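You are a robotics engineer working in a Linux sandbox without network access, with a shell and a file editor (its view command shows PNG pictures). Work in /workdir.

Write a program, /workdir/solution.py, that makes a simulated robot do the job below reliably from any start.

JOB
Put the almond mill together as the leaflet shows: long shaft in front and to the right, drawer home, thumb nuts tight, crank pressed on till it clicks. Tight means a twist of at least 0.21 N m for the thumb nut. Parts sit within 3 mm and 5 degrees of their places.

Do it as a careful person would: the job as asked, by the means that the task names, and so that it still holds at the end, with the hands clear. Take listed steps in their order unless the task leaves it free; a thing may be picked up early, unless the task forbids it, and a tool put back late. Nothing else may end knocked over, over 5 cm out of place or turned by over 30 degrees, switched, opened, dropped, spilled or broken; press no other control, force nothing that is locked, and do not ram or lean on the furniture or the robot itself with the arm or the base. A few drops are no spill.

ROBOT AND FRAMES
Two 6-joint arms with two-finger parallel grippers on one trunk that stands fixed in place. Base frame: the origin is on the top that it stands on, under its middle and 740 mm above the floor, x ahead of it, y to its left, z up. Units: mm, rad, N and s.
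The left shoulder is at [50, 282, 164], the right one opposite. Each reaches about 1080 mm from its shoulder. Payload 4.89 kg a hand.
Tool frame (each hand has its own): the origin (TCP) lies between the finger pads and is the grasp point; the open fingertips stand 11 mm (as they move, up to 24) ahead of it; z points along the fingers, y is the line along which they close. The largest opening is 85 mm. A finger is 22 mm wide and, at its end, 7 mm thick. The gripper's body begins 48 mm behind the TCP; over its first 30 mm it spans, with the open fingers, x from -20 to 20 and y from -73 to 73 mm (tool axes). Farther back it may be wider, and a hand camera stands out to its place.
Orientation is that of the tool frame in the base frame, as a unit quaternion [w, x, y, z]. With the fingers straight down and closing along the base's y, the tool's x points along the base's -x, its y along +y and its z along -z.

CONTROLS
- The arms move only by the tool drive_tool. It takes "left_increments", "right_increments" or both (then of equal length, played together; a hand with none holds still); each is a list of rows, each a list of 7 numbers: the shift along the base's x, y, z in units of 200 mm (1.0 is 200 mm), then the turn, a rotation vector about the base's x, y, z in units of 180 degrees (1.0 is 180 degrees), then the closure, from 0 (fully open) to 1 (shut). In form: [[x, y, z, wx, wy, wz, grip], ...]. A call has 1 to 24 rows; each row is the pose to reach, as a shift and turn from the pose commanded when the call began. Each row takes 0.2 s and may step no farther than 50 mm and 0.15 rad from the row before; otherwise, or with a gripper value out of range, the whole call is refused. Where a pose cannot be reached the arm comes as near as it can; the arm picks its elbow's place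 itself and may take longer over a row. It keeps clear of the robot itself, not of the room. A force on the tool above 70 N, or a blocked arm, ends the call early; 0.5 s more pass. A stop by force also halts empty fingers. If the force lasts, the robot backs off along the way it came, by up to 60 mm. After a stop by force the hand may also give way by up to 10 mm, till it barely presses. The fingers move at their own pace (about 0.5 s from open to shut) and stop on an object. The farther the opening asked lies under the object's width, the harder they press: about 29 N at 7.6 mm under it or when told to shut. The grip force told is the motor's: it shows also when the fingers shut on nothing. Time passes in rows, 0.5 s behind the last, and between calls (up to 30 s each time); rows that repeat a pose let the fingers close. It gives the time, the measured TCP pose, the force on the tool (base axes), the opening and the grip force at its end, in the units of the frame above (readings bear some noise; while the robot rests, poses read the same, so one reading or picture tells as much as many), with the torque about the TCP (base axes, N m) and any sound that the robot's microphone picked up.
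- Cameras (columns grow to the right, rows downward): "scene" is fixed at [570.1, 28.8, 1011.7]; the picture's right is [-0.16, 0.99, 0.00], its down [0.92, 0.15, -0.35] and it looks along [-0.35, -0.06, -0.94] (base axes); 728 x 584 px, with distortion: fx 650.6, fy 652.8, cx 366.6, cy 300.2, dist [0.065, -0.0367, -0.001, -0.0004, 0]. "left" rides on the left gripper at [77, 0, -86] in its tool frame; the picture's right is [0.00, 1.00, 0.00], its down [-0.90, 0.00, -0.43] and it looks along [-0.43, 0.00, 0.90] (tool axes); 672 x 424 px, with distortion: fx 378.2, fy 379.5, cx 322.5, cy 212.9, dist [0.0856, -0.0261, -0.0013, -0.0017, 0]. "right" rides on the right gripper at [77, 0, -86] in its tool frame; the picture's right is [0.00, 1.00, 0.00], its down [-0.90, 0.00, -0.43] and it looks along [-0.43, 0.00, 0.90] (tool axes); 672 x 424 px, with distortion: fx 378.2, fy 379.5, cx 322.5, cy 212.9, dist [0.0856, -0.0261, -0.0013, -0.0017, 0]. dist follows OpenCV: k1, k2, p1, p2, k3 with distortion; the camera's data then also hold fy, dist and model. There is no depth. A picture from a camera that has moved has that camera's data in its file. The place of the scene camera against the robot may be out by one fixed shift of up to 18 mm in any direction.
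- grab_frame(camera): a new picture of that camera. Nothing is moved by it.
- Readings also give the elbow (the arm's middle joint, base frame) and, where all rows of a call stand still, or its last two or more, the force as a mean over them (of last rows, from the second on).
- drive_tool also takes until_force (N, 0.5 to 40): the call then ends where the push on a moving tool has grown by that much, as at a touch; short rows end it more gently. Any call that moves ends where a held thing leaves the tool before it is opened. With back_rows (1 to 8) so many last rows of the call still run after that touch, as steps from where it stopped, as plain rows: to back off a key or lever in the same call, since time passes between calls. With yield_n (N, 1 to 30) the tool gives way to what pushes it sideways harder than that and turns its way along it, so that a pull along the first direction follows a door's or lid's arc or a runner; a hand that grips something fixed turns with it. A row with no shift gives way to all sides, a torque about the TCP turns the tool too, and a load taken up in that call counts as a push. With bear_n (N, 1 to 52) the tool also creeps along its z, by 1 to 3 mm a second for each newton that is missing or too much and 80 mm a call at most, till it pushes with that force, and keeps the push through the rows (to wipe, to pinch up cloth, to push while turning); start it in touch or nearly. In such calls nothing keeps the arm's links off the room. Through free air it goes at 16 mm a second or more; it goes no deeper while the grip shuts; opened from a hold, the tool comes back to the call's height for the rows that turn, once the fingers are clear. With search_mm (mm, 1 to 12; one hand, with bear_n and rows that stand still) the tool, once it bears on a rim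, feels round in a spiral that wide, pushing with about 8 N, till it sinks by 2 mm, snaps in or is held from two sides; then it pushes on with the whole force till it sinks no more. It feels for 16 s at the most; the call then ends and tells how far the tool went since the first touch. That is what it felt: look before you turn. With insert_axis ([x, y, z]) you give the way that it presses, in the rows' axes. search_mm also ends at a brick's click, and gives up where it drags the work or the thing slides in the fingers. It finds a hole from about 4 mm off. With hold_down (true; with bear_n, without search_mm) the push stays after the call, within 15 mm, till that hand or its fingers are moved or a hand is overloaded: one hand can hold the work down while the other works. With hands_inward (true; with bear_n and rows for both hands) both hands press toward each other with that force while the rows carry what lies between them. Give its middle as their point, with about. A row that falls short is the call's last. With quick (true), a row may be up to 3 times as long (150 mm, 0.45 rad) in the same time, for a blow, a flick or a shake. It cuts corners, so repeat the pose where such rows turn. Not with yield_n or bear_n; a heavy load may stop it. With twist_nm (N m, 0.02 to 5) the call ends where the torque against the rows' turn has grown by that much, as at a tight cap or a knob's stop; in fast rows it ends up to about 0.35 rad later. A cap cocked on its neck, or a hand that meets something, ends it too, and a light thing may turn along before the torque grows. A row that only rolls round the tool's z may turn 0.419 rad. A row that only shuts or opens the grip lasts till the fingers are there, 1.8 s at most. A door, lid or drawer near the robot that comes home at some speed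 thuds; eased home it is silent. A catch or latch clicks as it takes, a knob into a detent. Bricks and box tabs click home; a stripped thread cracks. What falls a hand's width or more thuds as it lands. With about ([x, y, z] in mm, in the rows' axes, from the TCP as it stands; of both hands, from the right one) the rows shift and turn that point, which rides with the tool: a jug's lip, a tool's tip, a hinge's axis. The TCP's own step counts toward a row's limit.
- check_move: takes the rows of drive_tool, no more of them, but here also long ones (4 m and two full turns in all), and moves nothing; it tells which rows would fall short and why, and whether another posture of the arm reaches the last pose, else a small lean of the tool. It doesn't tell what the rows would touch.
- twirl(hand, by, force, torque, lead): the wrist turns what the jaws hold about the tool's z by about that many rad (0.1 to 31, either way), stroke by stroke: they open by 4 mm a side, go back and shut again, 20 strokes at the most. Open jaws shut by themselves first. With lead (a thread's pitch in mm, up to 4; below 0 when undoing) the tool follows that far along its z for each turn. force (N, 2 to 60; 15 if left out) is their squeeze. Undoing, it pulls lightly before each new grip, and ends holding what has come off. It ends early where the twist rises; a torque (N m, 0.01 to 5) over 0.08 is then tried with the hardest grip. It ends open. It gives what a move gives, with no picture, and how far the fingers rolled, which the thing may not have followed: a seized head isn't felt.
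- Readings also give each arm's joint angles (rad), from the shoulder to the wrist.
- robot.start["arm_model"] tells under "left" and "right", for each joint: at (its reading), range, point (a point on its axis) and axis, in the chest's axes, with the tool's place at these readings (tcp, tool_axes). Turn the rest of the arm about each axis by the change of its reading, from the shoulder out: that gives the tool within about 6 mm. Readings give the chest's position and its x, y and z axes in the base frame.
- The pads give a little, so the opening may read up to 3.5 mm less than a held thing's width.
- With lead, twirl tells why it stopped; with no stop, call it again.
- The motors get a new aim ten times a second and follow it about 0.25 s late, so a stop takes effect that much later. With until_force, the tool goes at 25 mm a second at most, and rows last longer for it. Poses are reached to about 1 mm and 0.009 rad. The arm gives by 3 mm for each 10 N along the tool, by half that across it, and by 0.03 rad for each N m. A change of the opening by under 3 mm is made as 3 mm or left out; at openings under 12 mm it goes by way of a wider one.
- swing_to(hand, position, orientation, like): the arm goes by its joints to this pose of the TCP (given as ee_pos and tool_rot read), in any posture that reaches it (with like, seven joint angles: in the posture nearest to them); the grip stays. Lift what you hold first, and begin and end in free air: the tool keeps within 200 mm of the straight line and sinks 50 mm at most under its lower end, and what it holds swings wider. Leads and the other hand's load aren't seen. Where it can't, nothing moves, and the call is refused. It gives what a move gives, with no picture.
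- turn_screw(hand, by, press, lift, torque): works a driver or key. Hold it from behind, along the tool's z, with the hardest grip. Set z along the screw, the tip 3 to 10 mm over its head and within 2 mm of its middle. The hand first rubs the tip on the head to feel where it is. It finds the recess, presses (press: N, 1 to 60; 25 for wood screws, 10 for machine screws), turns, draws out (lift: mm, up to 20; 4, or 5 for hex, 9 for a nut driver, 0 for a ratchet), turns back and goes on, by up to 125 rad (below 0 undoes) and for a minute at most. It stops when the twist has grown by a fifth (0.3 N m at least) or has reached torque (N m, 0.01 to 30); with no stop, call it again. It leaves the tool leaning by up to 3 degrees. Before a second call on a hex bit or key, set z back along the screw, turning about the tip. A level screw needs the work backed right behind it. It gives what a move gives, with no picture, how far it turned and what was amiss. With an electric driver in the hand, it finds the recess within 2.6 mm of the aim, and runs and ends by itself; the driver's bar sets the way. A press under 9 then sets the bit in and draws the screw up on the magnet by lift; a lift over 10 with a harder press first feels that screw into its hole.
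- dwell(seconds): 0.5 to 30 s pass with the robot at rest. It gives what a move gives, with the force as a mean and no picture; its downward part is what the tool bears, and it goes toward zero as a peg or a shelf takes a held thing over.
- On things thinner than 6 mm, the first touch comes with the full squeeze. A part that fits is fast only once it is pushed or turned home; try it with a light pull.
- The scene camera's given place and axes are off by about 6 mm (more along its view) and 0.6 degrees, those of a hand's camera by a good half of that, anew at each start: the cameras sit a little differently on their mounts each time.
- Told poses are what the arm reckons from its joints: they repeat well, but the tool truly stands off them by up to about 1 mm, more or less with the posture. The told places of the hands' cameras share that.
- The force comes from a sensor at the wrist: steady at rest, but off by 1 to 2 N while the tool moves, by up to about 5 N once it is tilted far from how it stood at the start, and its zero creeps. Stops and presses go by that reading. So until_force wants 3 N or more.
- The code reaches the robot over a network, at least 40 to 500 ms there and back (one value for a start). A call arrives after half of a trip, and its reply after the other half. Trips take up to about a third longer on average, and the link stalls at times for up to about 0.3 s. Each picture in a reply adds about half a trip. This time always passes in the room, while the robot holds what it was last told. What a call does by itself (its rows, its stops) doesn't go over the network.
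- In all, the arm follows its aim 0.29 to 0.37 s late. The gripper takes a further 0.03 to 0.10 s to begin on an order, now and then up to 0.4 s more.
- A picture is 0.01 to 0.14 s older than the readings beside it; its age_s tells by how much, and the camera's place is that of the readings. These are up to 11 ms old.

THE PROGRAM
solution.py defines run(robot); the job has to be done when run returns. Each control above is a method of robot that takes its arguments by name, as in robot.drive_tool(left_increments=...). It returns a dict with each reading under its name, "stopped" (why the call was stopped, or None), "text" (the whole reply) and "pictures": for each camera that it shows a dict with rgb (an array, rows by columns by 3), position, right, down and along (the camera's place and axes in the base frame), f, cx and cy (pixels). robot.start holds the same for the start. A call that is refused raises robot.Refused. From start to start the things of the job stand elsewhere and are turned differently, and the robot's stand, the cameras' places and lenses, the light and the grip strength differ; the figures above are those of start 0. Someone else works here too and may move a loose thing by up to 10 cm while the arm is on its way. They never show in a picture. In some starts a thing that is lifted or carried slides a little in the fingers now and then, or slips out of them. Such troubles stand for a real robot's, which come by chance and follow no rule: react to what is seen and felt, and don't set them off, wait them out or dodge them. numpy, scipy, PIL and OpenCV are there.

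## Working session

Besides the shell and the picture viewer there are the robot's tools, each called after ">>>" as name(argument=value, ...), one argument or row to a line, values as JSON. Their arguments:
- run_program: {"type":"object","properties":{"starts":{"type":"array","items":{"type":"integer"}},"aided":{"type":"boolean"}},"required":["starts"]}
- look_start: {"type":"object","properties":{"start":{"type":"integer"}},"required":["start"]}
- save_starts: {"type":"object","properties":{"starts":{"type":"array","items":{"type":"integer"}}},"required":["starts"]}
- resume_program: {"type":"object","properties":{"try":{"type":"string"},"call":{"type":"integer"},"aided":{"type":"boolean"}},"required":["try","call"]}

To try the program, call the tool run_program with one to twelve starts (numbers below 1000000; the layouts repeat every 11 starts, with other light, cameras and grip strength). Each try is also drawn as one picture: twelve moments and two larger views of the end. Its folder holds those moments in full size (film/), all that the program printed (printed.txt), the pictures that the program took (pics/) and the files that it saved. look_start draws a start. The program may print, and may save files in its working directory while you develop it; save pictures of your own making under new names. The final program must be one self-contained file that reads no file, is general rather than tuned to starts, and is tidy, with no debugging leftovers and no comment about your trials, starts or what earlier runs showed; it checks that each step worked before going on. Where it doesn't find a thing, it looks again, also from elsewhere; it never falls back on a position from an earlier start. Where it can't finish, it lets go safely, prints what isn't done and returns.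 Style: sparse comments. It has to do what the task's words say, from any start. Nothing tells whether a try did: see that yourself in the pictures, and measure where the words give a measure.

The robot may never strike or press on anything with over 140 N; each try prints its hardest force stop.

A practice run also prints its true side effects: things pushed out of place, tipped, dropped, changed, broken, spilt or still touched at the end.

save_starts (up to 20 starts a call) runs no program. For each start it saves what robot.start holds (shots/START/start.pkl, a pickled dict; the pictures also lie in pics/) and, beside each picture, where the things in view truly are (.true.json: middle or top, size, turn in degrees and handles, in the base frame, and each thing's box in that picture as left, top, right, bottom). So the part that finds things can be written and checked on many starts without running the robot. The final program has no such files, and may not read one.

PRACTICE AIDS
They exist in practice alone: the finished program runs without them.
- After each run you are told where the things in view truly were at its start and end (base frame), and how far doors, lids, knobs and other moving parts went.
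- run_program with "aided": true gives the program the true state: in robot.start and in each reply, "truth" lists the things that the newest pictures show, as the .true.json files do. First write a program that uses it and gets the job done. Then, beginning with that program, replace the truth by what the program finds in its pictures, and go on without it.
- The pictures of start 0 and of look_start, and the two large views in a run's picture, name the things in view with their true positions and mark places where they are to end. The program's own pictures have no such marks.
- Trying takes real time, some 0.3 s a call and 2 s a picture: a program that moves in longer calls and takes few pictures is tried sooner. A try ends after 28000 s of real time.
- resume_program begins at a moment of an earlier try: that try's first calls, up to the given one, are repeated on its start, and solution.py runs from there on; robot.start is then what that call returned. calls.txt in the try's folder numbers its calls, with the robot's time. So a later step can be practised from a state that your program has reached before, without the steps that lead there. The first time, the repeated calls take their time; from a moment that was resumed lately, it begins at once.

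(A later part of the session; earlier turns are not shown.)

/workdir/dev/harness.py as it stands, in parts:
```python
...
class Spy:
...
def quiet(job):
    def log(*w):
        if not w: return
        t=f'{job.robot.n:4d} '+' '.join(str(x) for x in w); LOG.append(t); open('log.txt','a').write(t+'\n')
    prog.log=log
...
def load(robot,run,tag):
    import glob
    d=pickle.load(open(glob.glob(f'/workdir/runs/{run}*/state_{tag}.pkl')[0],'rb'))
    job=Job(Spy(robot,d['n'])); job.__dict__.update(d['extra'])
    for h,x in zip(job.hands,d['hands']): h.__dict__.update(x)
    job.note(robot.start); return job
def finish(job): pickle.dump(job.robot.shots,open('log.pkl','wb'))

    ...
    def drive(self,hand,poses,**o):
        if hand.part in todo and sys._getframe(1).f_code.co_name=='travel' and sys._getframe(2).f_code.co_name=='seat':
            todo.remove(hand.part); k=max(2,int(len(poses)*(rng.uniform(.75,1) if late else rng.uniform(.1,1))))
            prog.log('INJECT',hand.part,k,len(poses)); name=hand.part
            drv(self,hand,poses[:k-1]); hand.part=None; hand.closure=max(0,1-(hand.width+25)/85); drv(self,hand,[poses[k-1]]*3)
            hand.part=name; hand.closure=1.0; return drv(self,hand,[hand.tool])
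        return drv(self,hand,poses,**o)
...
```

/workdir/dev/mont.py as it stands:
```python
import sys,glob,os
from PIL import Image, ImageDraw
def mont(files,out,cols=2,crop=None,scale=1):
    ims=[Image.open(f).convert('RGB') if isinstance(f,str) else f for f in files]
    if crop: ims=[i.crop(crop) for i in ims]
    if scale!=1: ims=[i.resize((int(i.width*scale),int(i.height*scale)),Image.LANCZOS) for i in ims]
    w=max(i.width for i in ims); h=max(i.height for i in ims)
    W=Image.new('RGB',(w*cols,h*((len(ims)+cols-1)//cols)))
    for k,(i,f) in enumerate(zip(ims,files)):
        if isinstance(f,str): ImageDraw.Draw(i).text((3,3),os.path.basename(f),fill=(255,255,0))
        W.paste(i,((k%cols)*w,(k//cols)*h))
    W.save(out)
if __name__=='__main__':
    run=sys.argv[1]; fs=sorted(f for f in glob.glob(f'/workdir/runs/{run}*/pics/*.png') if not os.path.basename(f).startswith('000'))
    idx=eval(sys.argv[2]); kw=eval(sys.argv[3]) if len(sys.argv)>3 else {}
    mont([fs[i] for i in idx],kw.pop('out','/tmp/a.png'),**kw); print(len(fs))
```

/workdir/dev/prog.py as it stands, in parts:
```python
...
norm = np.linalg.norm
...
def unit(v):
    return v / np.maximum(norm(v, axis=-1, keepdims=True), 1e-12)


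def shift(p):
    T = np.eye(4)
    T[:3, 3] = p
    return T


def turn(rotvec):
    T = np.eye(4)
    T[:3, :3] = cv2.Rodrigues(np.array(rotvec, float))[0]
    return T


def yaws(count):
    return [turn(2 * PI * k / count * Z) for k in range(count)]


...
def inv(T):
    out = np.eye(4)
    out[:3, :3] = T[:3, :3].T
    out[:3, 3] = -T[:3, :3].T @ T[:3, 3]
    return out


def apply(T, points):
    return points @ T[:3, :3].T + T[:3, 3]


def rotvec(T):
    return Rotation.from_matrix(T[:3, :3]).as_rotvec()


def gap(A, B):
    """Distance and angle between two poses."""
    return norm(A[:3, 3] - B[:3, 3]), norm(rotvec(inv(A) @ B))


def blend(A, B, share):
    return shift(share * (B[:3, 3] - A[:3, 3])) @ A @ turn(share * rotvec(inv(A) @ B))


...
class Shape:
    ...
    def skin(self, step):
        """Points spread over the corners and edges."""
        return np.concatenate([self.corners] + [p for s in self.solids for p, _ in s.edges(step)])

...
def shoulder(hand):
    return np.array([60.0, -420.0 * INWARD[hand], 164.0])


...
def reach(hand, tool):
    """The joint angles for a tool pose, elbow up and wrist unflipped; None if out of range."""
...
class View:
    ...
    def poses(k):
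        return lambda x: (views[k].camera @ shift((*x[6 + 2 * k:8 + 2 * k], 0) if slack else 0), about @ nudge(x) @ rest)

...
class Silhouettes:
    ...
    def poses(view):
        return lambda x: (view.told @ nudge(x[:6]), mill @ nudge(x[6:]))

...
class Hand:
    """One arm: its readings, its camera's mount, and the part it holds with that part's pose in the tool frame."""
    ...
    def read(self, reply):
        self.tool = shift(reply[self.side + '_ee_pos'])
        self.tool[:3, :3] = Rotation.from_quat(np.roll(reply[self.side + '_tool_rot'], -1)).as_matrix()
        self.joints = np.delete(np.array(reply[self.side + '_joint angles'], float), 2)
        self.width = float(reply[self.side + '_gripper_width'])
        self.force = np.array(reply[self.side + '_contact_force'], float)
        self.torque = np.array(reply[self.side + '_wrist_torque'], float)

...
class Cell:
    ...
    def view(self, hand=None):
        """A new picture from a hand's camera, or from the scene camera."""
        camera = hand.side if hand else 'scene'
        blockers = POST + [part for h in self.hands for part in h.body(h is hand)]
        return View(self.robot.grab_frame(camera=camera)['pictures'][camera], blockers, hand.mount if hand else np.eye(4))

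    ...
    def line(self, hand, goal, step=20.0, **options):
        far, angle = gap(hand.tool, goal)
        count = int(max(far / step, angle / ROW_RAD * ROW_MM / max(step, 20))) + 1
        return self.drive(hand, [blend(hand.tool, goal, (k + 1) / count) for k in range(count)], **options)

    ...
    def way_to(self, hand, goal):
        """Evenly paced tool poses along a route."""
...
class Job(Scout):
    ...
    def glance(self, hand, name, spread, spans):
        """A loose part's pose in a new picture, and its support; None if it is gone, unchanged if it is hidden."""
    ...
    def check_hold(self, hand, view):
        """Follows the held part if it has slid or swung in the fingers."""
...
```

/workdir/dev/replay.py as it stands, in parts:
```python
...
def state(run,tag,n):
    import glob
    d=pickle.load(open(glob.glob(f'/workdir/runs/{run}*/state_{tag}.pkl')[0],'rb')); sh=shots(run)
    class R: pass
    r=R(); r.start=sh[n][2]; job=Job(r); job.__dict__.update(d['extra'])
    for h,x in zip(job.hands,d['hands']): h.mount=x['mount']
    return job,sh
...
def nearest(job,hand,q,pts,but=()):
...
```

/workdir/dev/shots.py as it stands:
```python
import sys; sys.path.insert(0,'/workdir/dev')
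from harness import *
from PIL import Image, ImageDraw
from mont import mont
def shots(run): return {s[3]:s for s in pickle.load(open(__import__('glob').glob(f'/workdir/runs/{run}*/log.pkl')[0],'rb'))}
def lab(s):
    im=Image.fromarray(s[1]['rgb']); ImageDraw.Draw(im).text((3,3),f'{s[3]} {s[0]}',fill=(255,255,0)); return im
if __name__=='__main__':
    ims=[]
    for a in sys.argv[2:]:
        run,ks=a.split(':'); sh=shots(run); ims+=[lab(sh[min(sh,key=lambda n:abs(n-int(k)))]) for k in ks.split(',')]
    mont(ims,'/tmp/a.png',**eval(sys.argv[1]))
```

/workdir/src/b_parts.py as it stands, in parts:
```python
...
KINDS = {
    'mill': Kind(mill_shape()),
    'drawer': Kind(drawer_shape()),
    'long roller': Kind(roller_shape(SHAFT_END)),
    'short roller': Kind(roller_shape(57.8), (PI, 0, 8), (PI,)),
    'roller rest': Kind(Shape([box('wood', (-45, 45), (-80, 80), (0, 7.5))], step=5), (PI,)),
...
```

```bash
cd /workdir && cat > solution.py <<'EOF'
import sys; sys.path.insert(0,'/workdir/dev')
from harness import *
from replay import nearest
def run(robot):
    job=load(robot,'033_start42','crank'); job.robot.n=389; quiet(job); h=job.hands[0]; h.closure=1.0
    pose,s=job.glance(h,'lid',(4,4,.4,1e-4,1e-4,.1),(14,9,5,3,2,2))
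    h.part,h.hold,h.span,h.support='lid',inv(h.tool)@pose,h.width,s
    job.line(h,shift(20*Z)@h.tool,8); job.view(h)
    print('lifted',h.tool[:3,3],h.force,h.width)
    import pickle
    sh=pickle.load(open('/workdir/runs/033_start42/log.pkl','rb')); r=[x for x in sh if x[3]==392][0][2]
    g=Hand('left'); g.read(r)
    way=job.way_to(h,g.tool)
    print([w[:3,3] for w in way[:4]])
    a=h.tool
    for k in range(1,5):
        job.drive(h,[blend(a,way[1],k/4)]); job.view(h)
        print(k,h.tool[:3,3],h.force,h.width,nearest(job,h,h.joints,apply(h.hold,KINDS['lid'].points),('lid',))[:2])
    finish(job)
EOF
```

```text
(no output)
```

>>> resume_program(
  try="033_start42",
  call=389,
)

```text
start 42: the program ran to its end; ended at 754 s after 11 calls; force stops 0; side effects: am lid is still touched; picture: runs/035_start42/film.png
truly, at the start (base frame, mm): flour drawer middle [48.0, 173.0, 21.0], turned -93.0 degrees; short shaft roller middle [310.0, -240.0, 30.0], turned -7.0 degrees; long shaft roller middle [224.0, -251.0, 30.0], turned 8.0 degrees; mill hopper middle [297.0, 191.0, 28.0], turned 61.0 degrees; hopper lid middle [124.0, 294.0, 17.0], turned 168.0 degrees; thumb nut middle [130.0, -172.0, 9.0], turned 19.0 degrees; thumb nut middle [186.0, -133.0, 9.0], turned -78.0 degrees; mill crank middle [84.0, -274.0, 9.0], turned -4.0 degrees; leaflet middle [499.0, 14.0, 133.0], turned -87.0 degrees; roller rest middle [269.0, -234.0, 7.0], turned -98.0 degrees
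truly, at the end (base frame, mm): flour drawer middle [205.0, 10.0, 29.0], turned -90.0 degrees; short shaft roller middle [237.0, 10.0, 98.0], turned 0.0 degrees; long shaft roller middle [192.0, -13.0, 98.0], turned 180.0 degrees; mill hopper middle [216.0, 9.0, 153.0], turned -90.0 degrees; hopper lid middle [126.0, 291.0, 67.0], turned 173.0 degrees; thumb nut middle [215.0, 78.0, 137.0], turned 24.0 degrees; thumb nut middle [215.0, -58.0, 137.0], turned 169.0 degrees; mill crank middle [193.0, -110.0, 68.0], turned 0.0 degrees; roller rest middle [269.0, -234.0, 7.0], turned -98.0 degrees; gun barrel middle [280.0, -580.0, 45.0], turned -90.0 degrees; round nozzle middle [175.0, -524.0, 22.0], turned -90.0 degrees; nozzle block middle [175.0, -560.0, 11.0], turned -90.0 degrees; leaflet middle [499.0, 14.0, 133.0], turned -87.0 degrees; star nozzle middle [175.0, -596.0, 22.0], turned -90.0 degrees
lifted [130.6 289.2  63.7] [ 0.5  0.4 -1.6] 19.7
[array([131.18, 289.05,  79.44]), array([130.66, 289.21,  93.71]), array([138.11, 285.9 , 101.64]), array([155.67, 275.56, 119.88])]
1 [130.6 288.1  70.4] [-2.5 -4.2 -2.9] 19.7 [(-10.2, 'tool', 'own0'), (1.4, 'tool', 'own1')]
2 [131.2 289.8  78.1] [-1.  -0.7 -6. ] 19.7 [(-10.6, 'tool', 'own0'), (-0.2, 'tool', 'own1')]
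3 [131.2 289.6  86.9] [ 1.4 -0.6 -3.8] 19.7 [(-7.8, 'tool', 'own0'), (0.4, 'tool', 'own1')]
4 [130.6 289.2  94.1] [ 1.1 -0.5 -2.8] 19.7 [(-5.4, 'tool', 'own0'), (0.3, 'tool', 'own1')]
```

```bash
cd /workdir && cp dev/solution_safe.py solution.py; OMP_NUM_THREADS=1 python3 dev/shots.py "dict(cols=3,scale=0.7)" 035_start42:390,392,394,396,398,400
```

```text
(no output)
```

View /tmp/a.png

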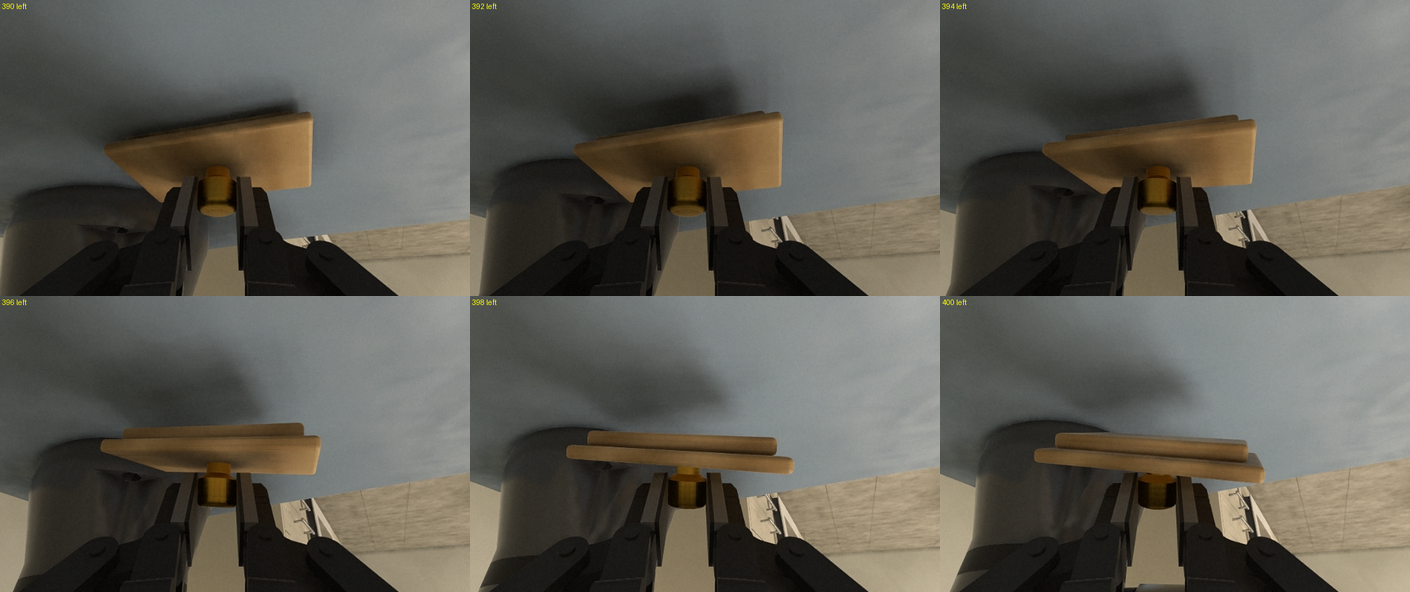

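```bash
cd /workdir && cat > solution.py <<'EOF'
import sys; sys.path.insert(0,'/workdir/dev')
from harness import *
def run(robot):
    job=load(robot,'033_start42','crank'); job.robot.n=389; quiet(job); h=job.hands[0]; h.closure=1.0
    pose,s=job.glance(h,'lid',(4,4,.4,1e-4,1e-4,.1),(14,9,5,3,2,2))
    h.part,h.hold,h.span,h.support='lid',inv(h.tool)@pose,h.width,s
    job.line(h,shift(12*Z)@h.tool,8)
    B=shoulder('left')*(1,1,0)
    job.line(h,shift((15,-25,0))@h.tool,8)
    pts=KINDS['lid'].shape.skin(2)
    for bearing in (-62,-45,-80):
        u=np.array([np.cos(np.radians(bearing)),np.sin(np.radians(bearing)),0])
        for top in (25,35,50,70,90):
            lid=shift(B+u*(47+115)+(top-11.6)*Z)@turn(np.radians(bearing+90)*Z)
            T=lid@inv(h.hold)
            if reach('left',T) is None: print(bearing,top,'no reach'); continue
            st=job.line(h,T,10,until_force=5)
            if st: print(bearing,top,'on way',st); continue
            f0=h.force
            st=job.line(h,shift(-u*42)@T,2,until_force=3)
            P=apply(h.tool@h.hold,pts)
            print(bearing,top,'r',round(norm((P-B)[:,:2],axis=1).min(),1),h.force-f0,str(st)[:40])
            job.line(h,T,10); job.view(h)
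    finish(job)
EOF
```

```text
(no output)
```

>>> resume_program(
  try="033_start42",
  call=389,
)

```text
start 42: the program ran to its end; ended at 750 s after 3 calls; force stops 0; side effects: am lid is still touched; picture: runs/036_start42/film.png
truly, at the start (base frame, mm): flour drawer middle [48.0, 173.0, 21.0], turned -93.0 degrees; short shaft roller middle [310.0, -240.0, 30.0], turned -7.0 degrees; long shaft roller middle [224.0, -251.0, 30.0], turned 8.0 degrees; mill hopper middle [297.0, 191.0, 28.0], turned 61.0 degrees; hopper lid middle [124.0, 294.0, 17.0], turned 168.0 degrees; thumb nut middle [130.0, -172.0, 9.0], turned 19.0 degrees; thumb nut middle [186.0, -133.0, 9.0], turned -78.0 degrees; mill crank middle [84.0, -274.0, 9.0], turned -4.0 degrees; leaflet middle [499.0, 14.0, 133.0], turned -87.0 degrees; roller rest middle [269.0, -234.0, 7.0], turned -98.0 degrees
truly, at the end (base frame, mm): flour drawer middle [205.0, 10.0, 29.0], turned -90.0 degrees; short shaft roller middle [237.0, 10.0, 98.0], turned 0.0 degrees; long shaft roller middle [192.0, -13.0, 98.0], turned 180.0 degrees; mill hopper middle [216.0, 9.0, 153.0], turned -90.0 degrees; hopper lid middle [139.0, 268.0, 29.0], turned 168.0 degrees; thumb nut middle [215.0, 78.0, 137.0], turned 24.0 degrees; thumb nut middle [215.0, -58.0, 137.0], turned 169.0 degrees; mill crank middle [193.0, -110.0, 68.0], turned 0.0 degrees; roller rest middle [269.0, -234.0, 7.0], turned -98.0 degrees; gun barrel middle [280.0, -580.0, 45.0], turned -90.0 degrees; round nozzle middle [175.0, -524.0, 22.0], turned -90.0 degrees; leaflet middle [499.0, 14.0, 133.0], turned -87.0 degrees; nozzle block middle [175.0, -560.0, 11.0], turned -90.0 degrees; star nozzle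 middle [175.0, -596.0, 22.0], turned -90.0 degrees
-62 25 no reach
-62 35 no reach
-62 50 no reach
-62 70 no reach
-62 90 no reach
-45 25 no reach
-45 35 no reach
-45 50 no reach
-45 70 no reach
-45 90 no reach
-80 25 no reach
-80 35 no reach
-80 50 no reach
-80 70 no reach
-80 90 no reach
```

```bash
cd /workdir && python3 - <<'EOF'
s=open('solution.py').read()
s=s.replace("T=lid@inv(h.hold)\n","T=min((lid@y@inv(h.hold) for y in yaws(2)),key=lambda t:gap(t,h.tool)[1])\n")
open('solution.py','w').write(s)
EOF
```

```text
(no output)
```

>>> resume_program(
  try="033_start42",
  call=389,
)

```text
start 42: the program ran to its end; ended at 750 s after 3 calls; force stops 0; side effects: am lid is still touched; picture: runs/037_start42/film.png
truly, at the start (base frame, mm): flour drawer middle [48.0, 173.0, 21.0], turned -93.0 degrees; short shaft roller middle [310.0, -240.0, 30.0], turned -7.0 degrees; long shaft roller middle [224.0, -251.0, 30.0], turned 8.0 degrees; mill hopper middle [297.0, 191.0, 28.0], turned 61.0 degrees; hopper lid middle [124.0, 294.0, 17.0], turned 168.0 degrees; thumb nut middle [130.0, -172.0, 9.0], turned 19.0 degrees; thumb nut middle [186.0, -133.0, 9.0], turned -78.0 degrees; mill crank middle [84.0, -274.0, 9.0], turned -4.0 degrees; leaflet middle [499.0, 14.0, 133.0], turned -87.0 degrees; roller rest middle [269.0, -234.0, 7.0], turned -98.0 degrees
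truly, at the end (base frame, mm): flour drawer middle [205.0, 10.0, 29.0], turned -90.0 degrees; short shaft roller middle [237.0, 10.0, 98.0], turned 0.0 degrees; long shaft roller middle [192.0, -13.0, 98.0], turned 180.0 degrees; mill hopper middle [216.0, 9.0, 153.0], turned -90.0 degrees; hopper lid middle [138.0, 268.0, 29.0], turned 168.0 degrees; thumb nut middle [215.0, 78.0, 137.0], turned 24.0 degrees; thumb nut middle [215.0, -58.0, 137.0], turned 169.0 degrees; mill crank middle [193.0, -110.0, 68.0], turned 0.0 degrees; roller rest middle [269.0, -234.0, 7.0], turned -98.0 degrees; gun barrel middle [280.0, -580.0, 45.0], turned -90.0 degrees; round nozzle middle [175.0, -524.0, 22.0], turned -90.0 degrees; leaflet middle [499.0, 14.0, 133.0], turned -87.0 degrees; nozzle block middle [175.0, -560.0, 11.0], turned -90.0 degrees; star nozzle middle [175.0, -596.0, 22.0], turned -90.0 degrees
-62 25 no reach
-62 35 no reach
-62 50 no reach
-62 70 no reach
-62 90 no reach
-45 25 no reach
-45 35 no reach
-45 50 no reach
-45 70 no reach
-45 90 no reach
-80 25 no reach
-80 35 no reach
-80 50 no reach
-80 70 no reach
-80 90 no reach
```

```bash
cd /workdir && cat > /tmp/t.py <<'EOF'
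import sys; sys.path.insert(0,'/workdir/dev')
from replay import *
job,sh=state('033_start42','crank',389)
h=job.hands[0]; print(h.tool,h.joints,job.poses['lid']); hold=inv(h.tool)@job.poses['lid']
print(reach('left',h.tool))
B=shoulder('left')*(1,1,0)
for bearing in (-90,-80,-62,-45,-30,0):
    u=np.array([np.cos(np.radians(bearing)),np.sin(np.radians(bearing)),0])
    for r in (115,80):
        lid=shift(B+u*(47+r)+(25-11.6)*Z)@turn(np.radians(bearing+90)*Z)
        print(bearing,r,[reach('left',lid@y@inv(hold)) for y in yaws(4)])
EOF
OMP_NUM_THREADS=1 python3 /tmp/t.py
```

```text
[[  0.78  -0.45  -0.44 131.3 ]
 [ -0.39  -0.89   0.22 288.8 ]
 [ -0.5   -0.    -0.87  43.5 ]
 [  0.     0.     0.     1.  ]] [ 0.25 -0.41  2.68  1.76  1.67  2.96] [[  0.98   0.21  -0.   123.99]
 [ -0.21   0.98  -0.   293.6 ]
 [  0.     0.     1.    -0.  ]
 [  0.     0.     0.     1.  ]]
[ 0.25 -0.41  2.68  1.76  1.67  2.96]
-90 115 [None, None, None, array([ 1.2 , -0.31,  2.6 ,  1.86,  1.86,  2.59])]
-90 80 [None, None, None, array([ 1.15, -0.46,  2.68,  1.8 ,  1.89,  2.53])]
-80 115 [None, None, None, array([ 1.03, -0.31,  2.6 ,  1.86,  1.86,  2.59])]
-80 80 [None, None, None, array([ 0.97, -0.46,  2.68,  1.8 ,  1.89,  2.53])]
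-62 115 [None, None, None, array([ 0.71, -0.31,  2.6 ,  1.86,  1.86,  2.59])]
-62 80 [None, None, None, array([ 0.66, -0.46,  2.68,  1.8 ,  1.89,  2.53])]
-45 115 [None, None, None, array([ 0.42, -0.31,  2.6 ,  1.86,  1.86,  2.59])]
-45 80 [None, None, None, array([ 0.36, -0.46,  2.68,  1.8 ,  1.89,  2.53])]
-30 115 [None, None, None, array([ 0.16, -0.31,  2.6 ,  1.86,  1.86,  2.59])]
-30 80 [None, None, None, array([ 0.1 , -0.46,  2.68,  1.8 ,  1.89,  2.53])]
0 115 [None, None, None, array([-0.37, -0.31,  2.6 ,  1.86,  1.86,  2.59])]
0 80 [None, None, None, array([-0.42, -0.46,  2.68,  1.8 ,  1.89,  2.53])]
```

```bash
cd /workdir && cat > solution.py <<'EOF'
import sys; sys.path.insert(0,'/workdir/dev')
from harness import *
def run(robot):
    job=load(robot,'033_start42','crank'); job.robot.n=389; quiet(job); h=job.hands[0]; h.closure=1.0
    pose,s=job.glance(h,'lid',(4,4,.4,1e-4,1e-4,.1),(14,9,5,3,2,2))
    h.part,h.hold,h.span,h.support='lid',inv(h.tool)@pose,h.width,s
    T0=h.tool
    job.line(h,shift(12*Z)@h.tool,8)
    B=shoulder('left')*(1,1,0)
    u0=unit(np.array([44.3,-73.5,0]))
    job.line(h,shift(30*u0)@h.tool,8)
    pts=KINDS['lid'].shape.skin(2)
    for pan in (0,25):
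        M=shift(B)@turn(np.radians(pan)*Z)@shift(-B); u=M[:3,:3]@u0
        for top in (25,35,45,60,80,100):
            T=M@shift(u0*28+(top-11.6)*Z)@T0
            st=job.line(h,T,10,until_force=5)
            if st: print(pan,top,'on way',st); continue
            f0=h.force
            st=job.line(h,shift(-u*40)@T,2,until_force=3)
            P=apply(h.tool@h.hold,pts); r=norm((P-B)[:,:2],axis=1); k=r.argmin()
            print(pan,top,'r',round(r[k],1),P[k]-B,h.force-f0,str(st)[:40])
            job.line(h,T,10)
            was=h.hold
            try: job.check_hold(h,job.view(h))
            except Failed as e: print(e)
            print('    swung',round(np.degrees(gap(was,h.hold)[1]),1))
    finish(job)
EOF
```

```text
(no output)
```

>>> resume_program(
  try="033_start42",
  call=389,
)

```text
start 42: the program ran to its end; ended at 833 s after 51 calls; force stops 0; side effects: am lid is still touched; picture: runs/038_start42/film.png
truly, at the start (base frame, mm): flour drawer middle [48.0, 173.0, 21.0], turned -93.0 degrees; short shaft roller middle [310.0, -240.0, 30.0], turned -7.0 degrees; long shaft roller middle [224.0, -251.0, 30.0], turned 8.0 degrees; mill hopper middle [297.0, 191.0, 28.0], turned 61.0 degrees; hopper lid middle [124.0, 294.0, 17.0], turned 168.0 degrees; thumb nut middle [130.0, -172.0, 9.0], turned 19.0 degrees; thumb nut middle [186.0, -133.0, 9.0], turned -78.0 degrees; mill crank middle [84.0, -274.0, 9.0], turned -4.0 degrees; leaflet middle [499.0, 14.0, 133.0], turned -87.0 degrees; roller rest middle [269.0, -234.0, 7.0], turned -98.0 degrees
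truly, at the end (base frame, mm): flour drawer middle [205.0, 10.0, 29.0], turned -90.0 degrees; short shaft roller middle [237.0, 10.0, 98.0], turned 0.0 degrees; long shaft roller middle [192.0, -13.0, 98.0], turned 180.0 degrees; mill hopper middle [216.0, 9.0, 153.0], turned -90.0 degrees; hopper lid middle [195.0, 315.0, 105.0], turned -171.0 degrees; thumb nut middle [215.0, 78.0, 137.0], turned 24.0 degrees; thumb nut middle [215.0, -58.0, 137.0], turned 169.0 degrees; mill crank middle [193.0, -110.0, 68.0], turned 0.0 degrees; roller rest middle [269.0, -234.0, 7.0], turned -98.0 degrees; gun barrel middle [280.0, -580.0, 45.0], turned -90.0 degrees; round nozzle middle [175.0, -524.0, 22.0], turned -90.0 degrees; leaflet middle [499.0, 14.0, 133.0], turned -87.0 degrees; nozzle block middle [175.0, -560.0, 11.0], turned -90.0 degrees; star nozzle middle [175.0, -596.0, 22.0], turned -90.0 degrees
0 25 r 80.4 [ 40.22 -69.62  20.29] [ 0.7 -0.5  0.6] the arm keeps clear of the robot
    swung 0.7
0 35 r 99.3 [ 50.64 -85.45  31.09] [0.6 0.2 1.3] stopped in row 10 (left hand): the force
    swung 0.0
0 45 r 99.2 [ 50.9  -85.13  40.8 ] [ 1.5 -0.3  1.3] stopped in row 11 (left hand): the force
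    swung 1.5
0 60 r 99.6 [ 51.45 -85.27  60.53] [0.8 0.  0.8] stopped in row 10 (left hand): the force
    swung 0.7
0 80 r 91.7 [ 48.98 -77.56  79.7 ] [0.  0.3 0.8] stopped in row 15 (left hand): the force
    swung 2.4
0 100 r 87.3 [ 47.6  -73.14  99.38] [-0.2  0.5  0.1] the arm keeps clear of the robot
    swung 0.2
25 25 r 82.2 [ 69.76 -43.42  23.95] [-0.1 -0.3  0.2] the arm keeps clear of the robot
    swung 0.0
25 35 r 82.3 [ 69.86 -43.54  34.03] [0.3 0.4 0.8] the arm keeps clear of the robot
    swung 0.0
25 45 r 91.1 [ 77.82 -47.43  43.84] [0.6 0.3 0.3] stopped in row 16 (left hand): the force
    swung 0.5
25 60 r 91.0 [ 77.71 -47.38  58.91] [0.5 0.6 0.7] stopped in row 15 (left hand): the force
    swung 0.6
25 80 r 90.8 [ 77.5  -47.38  78.59] [-0.4  0.   1.1] stopped in row 16 (left hand): the force
    swung 0.0
25 100 r 87.5 [ 75.17 -44.78  98.6 ] [-0.6 -0.9 -0.4] the arm keeps clear of the robot
    swung 0.0
```

```bash
cd /workdir && python3 - <<'EOF'
s=open('solution.py').read()
s=s.replace("for pan in (0,25):","for pan in (-40,-25,-12,12,40,60,80):").replace("for top in (25,35,45,60,80,100):","for top in (25,33,50,70,95):").replace("shift(30*u0)","shift(42*u0)").replace("u0*28+","u0*42+").replace("shift(-u*40)","shift(-u*48)")
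s=s.replace("            st=job.line(h,T,10,until_force=5)\n","            st=job.drive(h,[shift(B)@turn(a*Z)@shift(-B)@h.tool for a in np.linspace(0,rotvec(T@inv(h.tool))[2],14)]) if gap(T,h.tool)[1]>.1 else None\n            st=job.line(h,T,10,until_force=5)\n")
s=s.replace("            was=h.hold\n","            if top<90: continue\n            was=h.hold\n")
s=s.replace("str(st)[:40]","str(st)[:9]")
open('solution.py','w').write(s)
EOF
grep -n "did not get" -B4 runs/033_start35/log.txt runs/033_start44/log.txt | cut -c1-220; grep -n "search" runs/033_start35/log.txt runs/033_start44/log.txt runs/026_start30/log.txt| cut -c1-150
```

```text
runs/033_start35/log.txt-100- 235 check first nut [-0.31 -0.36 -0.  ] [-2.21 -2.66  0.  ] 0.75
runs/033_start35/log.txt-101- 235 == state first_nut call 235 t 552.4
runs/033_start35/log.txt-102- 235 plan second nut right [330. 310. 330.] room 5.0 lean 15 15
runs/033_start35/log.txt-103- 238 glance second nut 41.6 [ 0.86  0.92 -0.31] 0.0 0.58
runs/033_start35/log.txt:104: 240 PRINT Trying again: the hand did not get round the second nut.
--
runs/033_start44/log.txt-13-  28 long ends [0.52 0.   0.07 0.  ]
runs/033_start44/log.txt-14-  28 == state survey call 28 t 98.2
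runs/033_start44/log.txt-15-  28 plan drawer right [330. 310. 330.] room 5.0 lean 0 0
runs/033_start44/log.txt-16-  32 glance drawer 16.6 [-0.51  0.41  0.19] 0.1 0.83
runs/033_start44/log.txt:17:  34 PRINT Trying again: the hand did not get round the drawer.
runs/033_start35/log.txt:4:  25 search drawer (array([ 44.04, 131.18,   0.  ]), -98) 0.78
runs/033_start35/log.txt:5:  25 search short roller (array([ 239.84, -234.63,   30.  ]), 95) 0.85
runs/033_start35/log.txt:6:  25 search long roller (array([ 323.54, -226.62,   30.  ]), 95) 0.85
runs/033_start35/log.txt:7:  25 search hopper (array([288.69, 215.33,   0.  ]), 55) 0.89
runs/033_start35/log.txt:8:  25 search lid (array([129.2 , 290.44,   0.  ]), 161) 0.65
runs/033_start35/log.txt:9:  25 search roller rest (array([ 281.71, -230.94,    0.  ]), 95) 0.93
runs/033_start35/log.txt:10:  25 search crank (array([  48.51, -247.62,    9.  ]), -118) 0.89
runs/033_start35/log.txt:11:  25 search first nut (array([   3.55, -132.31,    0.  ]), 0) 0.73
runs/033_start35/log.txt:12:  25 search second nut (array([174.01, -90.21,  -0.  ]), 0) 0.73
runs/033_start44/log.txt:4:  25 search drawer (array([257.53, -95.98,   0.  ]), -80) 0.78
runs/033_start44/log.txt:5:  25 search short roller (array([ 35.48, 245.53,  30.  ]), 62) 0.78
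runs/033_start44/log.txt:6:  25 search long roller (array([109.26, 205.88,  30.  ]), 61) 0.84
runs/033_start44/log.txt:7:  25 search hopper (array([  60.12, -168.79,    0.  ]), 105) 0.79
runs/033_start44/log.txt:8:  25 search lid (array([ 314.16, -273.67,    0.  ]), 142) 0.82
runs/033_start44/log.txt:9:  25 search roller rest (array([ 71.61, 226.29,   0.  ]), 62) 0.8
runs/033_start44/log.txt:10:  25 search crank (array([290.53, 270.9 ,   9.  ]), 91) 0.87
runs/033_start44/log.txt:11:  25 search first nut (array([285.74, 193.74,   0.  ]), 0) 0.69
runs/033_start44/log.txt:12:  25 search second nut (array([320.29,  62.08,   0.  ]), 0) 0.79
runs/026_start30/log.txt:4:  25 search drawer (array([119.63, 138.74,  -0.  ]), -79) 0.48 0.76
runs/026_start30/log.txt:5:  25 search short roller (array([ 332.96, -190.88,   30.  ]), 87) 0.65 0.8
runs/026_start30/log.txt:6:  25 search long roller (array([ 248.89, -186.28,   30.  ]), 87) 0.66 0.74
runs/026_start30/log.txt:7:  25 search hopper (array([273.59, 244.64,  -0.  ]), 84) 0.71 0.82
runs/026_start30/log.txt:8:  25 search lid (array([ 98.94, 299.11,  -0.  ]), 31) 0.76 0.75
runs/026_start30/log.txt:9:  25 search roller rest (array([ 290.63, -188.62,    0.  ]), 87) 0.4 0.95
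runs/026_start30/log.txt:10:  25 search crank (array([ 126.65, -263.53,    9.  ]), -116) 0.57 0.83
runs/026_start30/log.txt:11:  25 search first nut (array([ 102.78, -101.43,   -0.  ]), 0) 0.84 0.69
runs/026_start30/log.txt:12:  25 search second nut (array([ 147.41, -223.19,   -0.  ]), 0) 0.8 0.67
runs/026_start30/log.txt:149: 290 search second nut (array([ 181.65, -153.59,   -0.  ]), 0) 0.83 0.72
runs/026_start30/log.txt:226: 456 search lid None 0 0
runs/026_start30/log.txt:227: 460 search lid None 0 0
runs/026_start30/log.txt:228: 462 search lid None 0 0
runs/026_start30/log.txt:229: 466 search lid None 0 0
runs/026_start30/log.txt:230: 471 search lid None 0 0
runs/026_start30/log.txt:231: 476 search lid None 0 0
runs/026_start30/log.txt:232: 481 search lid None 0 0
runs/026_start30/log.txt:233: 486 search lid None 0 0
runs/026_start30/log.txt:234: 491 search lid None 0 0
runs/026_start30/log.txt:235: 496 search lid None 0 0
runs/026_start30/log.txt:236: 501 search lid None 0 0
```

>>> resume_program(
  try="033_start42",
  call=389,
)

```text
start 42: the program ran to its end; ended at 1092 s after 129 calls; force stops 0; side effects: am lid is still touched; picture: runs/039_start42/film.png
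truly, at the start (base frame, mm): flour drawer middle [48.0, 173.0, 21.0], turned -93.0 degrees; short shaft roller middle [310.0, -240.0, 30.0], turned -7.0 degrees; long shaft roller middle [224.0, -251.0, 30.0], turned 8.0 degrees; mill hopper middle [297.0, 191.0, 28.0], turned 61.0 degrees; hopper lid middle [124.0, 294.0, 17.0], turned 168.0 degrees; thumb nut middle [130.0, -172.0, 9.0], turned 19.0 degrees; thumb nut middle [186.0, -133.0, 9.0], turned -78.0 degrees; mill crank middle [84.0, -274.0, 9.0], turned -4.0 degrees; leaflet middle [499.0, 14.0, 133.0], turned -87.0 degrees; roller rest middle [269.0, -234.0, 7.0], turned -98.0 degrees
truly, at the end (base frame, mm): flour drawer middle [205.0, 10.0, 29.0], turned -90.0 degrees; short shaft roller middle [237.0, 10.0, 98.0], turned 0.0 degrees; long shaft roller middle [192.0, -13.0, 98.0], turned 180.0 degrees; mill hopper middle [216.0, 9.0, 153.0], turned -90.0 degrees; hopper lid middle [236.0, 477.0, 100.0], turned -117.0 degrees; thumb nut middle [215.0, 78.0, 137.0], turned 24.0 degrees; thumb nut middle [215.0, -58.0, 137.0], turned 169.0 degrees; mill crank middle [193.0, -110.0, 68.0], turned 0.0 degrees; roller rest middle [269.0, -234.0, 7.0], turned -98.0 degrees; gun barrel middle [280.0, -580.0, 45.0], turned -90.0 degrees; round nozzle middle [175.0, -524.0, 22.0], turned -90.0 degrees; nozzle block middle [175.0, -560.0, 11.0], turned -90.0 degrees; leaflet middle [499.0, 14.0, 133.0], turned -87.0 degrees; star nozzle middle [175.0, -596.0, 22.0], turned -90.0 degrees
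-40 25 r 81.1 [-14.39 -79.8   25.67] [-0.4 -0.9  0. ] None
-40 33 r 80.9 [-14.31 -79.65  27.55] [ 0.3 -0.4  0.4] None
-40 50 r 97.3 [-16.38 -95.88  50.4 ] [ 0.9 -0.2  0.4] stopped i
-40 70 r 96.8 [-16.71 -95.35  65.65] [0.3 0.2 1. ] stopped i
-40 95 r 82.5 [-14.48 -81.24  89.8 ] [ 0.5 -0.4  0.5] None
    swung 2.0
-25 25 r 80.7 [  7.91 -80.36  19.46] [-0.4  1.2 -0.5] None
-25 33 r 80.6 [  9.6  -80.04  32.61] [-0.4 -0.6  0.8] None
-25 50 r 83.9 [ 10.04 -83.29  50.21] [ 0.7 -0.1  0.4] stopped i
-25 70 r 82.6 [  9.69 -82.08  69.94] [0.3 0.  0.7] stopped i
-25 95 r 82.1 [  8.77 -81.59  94.9 ] [ 0.  -0.1 -0.2] None
    swung 2.1
-12 25 r 82.2 [ 28.85 -77.    24.22] [ 0.2 -0.2 -1. ] None
-12 33 r 82.6 [ 30.44 -76.81  32.26] [-0.3 -0.2  0.3] None
-12 50 r 95.2 [ 34.15 -88.9   48.75] [ 3.  -0.2  0.2] stopped i
-12 70 r 95.0 [ 33.24 -89.04  69.94] [ 1.  -0.2  1. ] stopped i
-12 95 r 83.5 [ 29.84 -77.94  94.14] [-0.2 -0.9  0.9] None
    swung 2.2
12 25 r 82.0 [ 58.45 -57.54  22.84] [ 0.  -0.1  0.3] None
12 33 r 81.5 [ 58.05 -57.14  30.84] [1.  0.2 0.5] None
12 50 r 97.8 [ 70.05 -68.31  47.63] [-0.1  0.  -0.1] stopped i
12 70 r 97.6 [ 69.2  -68.87  68.1 ] [0.5 0.4 0.6] stopped i
12 95 r 83.4 [ 59.41 -58.48  92.78] [ 0.5 -0.4  0. ] None
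    swung 0.8
40 25 r 83.1 [ 79.49 -24.17  21.92] [ 0.2  0.7 -1. ] None
40 33 r 83.4 [ 79.98 -23.56  30.56] [ 0.  -0.8  1.1] None
40 50 r 87.1 [ 83.38 -25.22  47.35] [ 0.3 -2.3  0.7] stopped i
40 70 r 86.1 [ 81.88 -26.66  66.83] [ 0.6 -2.2  0.5] stopped i
40 95 r 85.9 [ 82.5  -24.11  91.3 ] [ 0.2 -0.7  0.6] None
    swung 0.7
60 25 r 83.3 [83.18  5.01 20.78] [ 0.1  0.1 -0.2] None
60 33 r 82.8 [82.63  5.06 28.81] [-0.4  0.3 -0.3] None
60 50 r 99.2 [99.1   5.38 47.14] [ 0.3 -1.9  0.1] stopped i
60 70 r 99.0 [98.92  5.04 66.59] [ 0.6 -1.7  1. ] stopped i
60 95 r 85.0 [84.79  5.77 91.78] [0.3 0.8 0.1] None
    swung 1.1
80 25 r 83.6 [76.34 34.07 20.84] [ 0.8  0.2 -1. ] None
80 33 r 82.6 [75.87 32.62 29.46] [0.3 0.  1. ] None
80 50 r 95.0 [87.36 37.21 46.3 ] [0.  0.4 1.3] stopped i
80 70 r 94.1 [86.47 37.05 66.57] [ 0.4 -0.6  0.7] stopped i
80 95 r 84.6 [77.84 33.25 91.55] [0.3 0.1 0.4] None
    swung 0.3
```

```bash
cd /workdir && cp dev/solution_safe.py solution.py && cat src/a_geometry.py | sed -n 1,255p | grep -n "def nearness" -A22; cat dev/plan_all.py dev/plan_rand.py; grep -n "def follow" -B2 -A42 src/d_vision.py
```

```text
240:def nearness(points, things, limit):
241-    """How far points are from the nearest of these posed shapes, up to a limit."""
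242-    room = np.zeros(points.shape[:-1]) + limit
243-    for shape, pose in things:
244-        local = apply(inv(pose), points)
245-        near = np.maximum(shape.low - local, local - shape.high).max(-1) < room
246-        if near.any():
247-            room[near] = np.minimum(room[near], shape.distance(local[near]))
248-    return room
249-
250-
251-def above(points, things):
252-    """How far points are from the table or a thing."""
253-    return nearness(points, things, points[..., 2])
254-
255-
import sys; sys.path.insert(0,'/workdir/dev')
from mock import *
import prog,time
hands=[Hand(s) for s in INWARD]
def desc(m):
    return f"{m.crew.hand.side[0]}{m.crew.cost and PARKS.index(tuple(int(abs(v)) for v in m.crew.park[:3,3]))} r{m.room:.1f} t{np.degrees(lean(m.grasp.tool)):.0f}"+(f" s{np.degrees(lean(m.seat@m.grasp.tool)):.0f}" if m.seat is not None else f" ->{m.spot[:2,3].round()}")
for s in eval(sys.argv[1]):
    W=world(s); mill=W['mill']; out=[]
    P=np.array([W[n][:2,3] for n in STEPS]); bench=np.c_[P.min(0)+35,P.max(0)-25]
    for name,step in STEPS.items():
        t=time.time(); o=name[:2]+' '
        for k in range(3):
            try: m=Planner(name,W,hands,[]).plan(W[name])
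            except NoWay: o+='NONE'; break
            o+=desc(m)+' '
            if m.seat is not None: break
            W[name]=m.spot
        out.append(o+'%.0fs'%(time.time()-t))
        W[name]=mill@step.home
        if name=='crank': W[name]=W[name]@turn(-PI/2*X)
    print(s,' | '.join(out),flush=True)
import sys; sys.path.insert(0,'/workdir/dev')
from mock import *
import prog,time
hands=[Hand(s) for s in INWARD]
def desc(m):
    return f"{m.crew.hand.side[0]} r{m.room:.1f} t{np.degrees(lean(m.pose@m.grasp.tool)):.0f}"+(f" s{np.degrees(lean(m.seat@m.grasp.tool)):.0f}" if m.seat is not None else f" ->{m.spot[:2,3].round()} tip{np.degrees(tipping(m.spot)):.0f}")
def stage(s,name):
    W=world(s); P=np.array([W[n][:2,3] for n in STEPS]); bench=np.c_[P.min(0)+35,P.max(0)-25]
    for n,step in STEPS.items():
        if n==name: break
        W[n]=W['mill']@step.home@(turn(-PI/2*X) if n=='crank' else np.eye(4))
    return W,bench
def solve(name,W,bench):
    o=''
    for k in range(4):
        try: m=Planner(name,W,hands,[]).plan(W[name]); m.pose=W[name]
        except NoWay: return False,o+'NONE'
        o+=desc(m)+' '
        if m.seat is not None: return True,o
        W[name]=m.spot
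        if name.endswith('nut') and .1<tipping(m.spot)<3:
            r=NUT.rests[2 if tipping(m.spot)<1.27 else 3].pose; z=m.spot[:3,2]
            W[name]=shift(m.spot[:3,3]*(1,1,0))@turn((np.arctan2(z[1],z[0])+PI/2)*Z)@r
    return False,o+'LOOP'
def moved(W,name,rng,rests):
    kind=KINDS[name]; others=[(KINDS[n].shape,p) for n,p in W.items() if n!=name and not('roller' in name and n=='roller rest')]+POST+[(arm_shape(s,np.array([0,0,1.5,1.5,1.5,0])),np.eye(4)) for s in INWARD]
    if 'roller' in name: others.append((KINDS['roller rest'].shape,W['roller rest']))
    for _ in range(300):
        a=rng.uniform(0,2*PI); d=rng.uniform(30,100)
        rest=kind.rests[rng.integers(len(kind.rests)) if rests else 0].pose if 'roller' not in name else KINDS['short roller'].rests[1].pose
        pose=shift(W[name][:3,3]*(1,1,0)+d*np.array([np.cos(a),np.sin(a),0]))@turn(rng.uniform(-PI,PI)*Z if rests else rotvec(W[name])+rng.normal(0,.2)*Z)@rest
        P=apply(pose,kind.shape.skin(6))
        if P[:,0].min()>-50 and min(sh.distance(apply(inv(p),P)).min() for sh,p in others)>8: return pose
if __name__=='__main__':
    rng=np.random.default_rng(int(sys.argv[1])); rests=int(sys.argv[2]); names=eval(sys.argv[4]) if len(sys.argv)>4 else list(STEPS); T0=time.time(); n=0; bad=0
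    while time.time()-T0<float(sys.argv[3]):
        s=int(rng.integers(11)); name=names[n%len(names)]; W,bench=stage(s,name); pose=moved(W,name,rng,rests); n+=1
        if pose is None: continue
        W[name]=pose; t=time.time(); ok,o=solve(name,W,bench); bad+=not ok
        if not ok or time.time()-t>12 or len(sys.argv)>5: print(s,name,pose[:2,3].round(),round(np.degrees(np.arctan2(pose[1,0],pose[0,0]))),'tip',round(np.degrees(tipping(pose))),o,'%.0fs'%(time.time()-t),flush=True)
    print('cases',n,'bad',bad)
197-
198-
199:def follow(shape, pose, pinch, view, things, before):
200-    """A held part's pose and its support, which was higher before if the part has slid or swung about the pinch."""
201-    def moved(move, spread=(3, 0.4, 3, 0.02, 0.08, 0.02), spans=(18, 9, 5, 3, 2, 2)):
202-        new, support = fit(shape, pinch @ move @ inv(pinch) @ pose, [view], things, spread, spans, pinch, pivot=pinch[:3, 3])
203-        return support - np.dot(gap(pinch, new @ inv(pose) @ pinch), (0.015, 0.2)), new, support
204-
205-    best = moved(np.eye(4), (0.5, 0.5, 0.5, 0.01, 0.02, 0.01), (5, 3, 2, 2))
206-    slides = [shift(far * pinch[2, :3] * (-1, 0, -1)) for far in range(0, 12, 3)]
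207-    swings = [turn(angle * Y) for angle in np.radians(range(-70, 71, 10))]
208-    for share, moves in ((0.9, slides), (0.8, swings)):
209-        if best[2] < share * before:
210-            best = max([best, *map(moved, moves)], key=lambda f: f[0])
211-    return best[1:]
212-
213-
214-def colour_search(rest, views, things, area, count):
215-    """The likeliest poses of a thing in one of its rests by its colours alone, with their scores."""
216-    extent = norm(rest.around, axis=1).max()
217-    cell = CELL * (3 if extent > 200 else 1)
218-    pad = int(extent / cell) + 3
219-    xs, ys = (np.arange(low - pad * cell, high + pad * cell, cell) for low, high in area)
220-    grid = np.stack(np.meshgrid(xs, ys, [0], indexing='ij'), -1)[:, :, 0]
221-    masks = [v.unblocked(things) for v in views]
222-    stacks = [np.dstack([m * v.stuffs()[s] for s in rest.faces] + [m]) for v, m in zip(views, masks)]
223-    planes = {}
224-
225-    def plane(height):
226-        level = round(height / (2 * cell))
227-        if level not in planes:
228-            total = sum(lookup(s, v.project(grid + level * 2 * cell * Z)) for v, s in zip(views, stacks))
229-            planes[level] = np.moveaxis(total[..., :-1] / (total[..., -1:] + 0.3), -1, 0).copy()
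230-        return planes[level]
231-
232-    def mean(points, channel, yaw):
233-        total = 0
234-        for x, y, z in apply(turn(yaw * Z), points):
235-            i, j = pad + round(x / cell), pad + round(y / cell)
236-            total = total + plane(z)[channel, i:i + len(xs) - 2 * pad, j:j + len(ys) - 2 * pad]
237-        return total / len(points)
238-
239-    def rate(yaw):
240-        main, *others = (mean(points, channel, yaw) for channel, points in enumerate(rest.faces.values()))
241-        return (main - 0.6 * mean(rest.around, 0, yaw)) * (0.4 + 0.6 * others[0] if others else 1)
```

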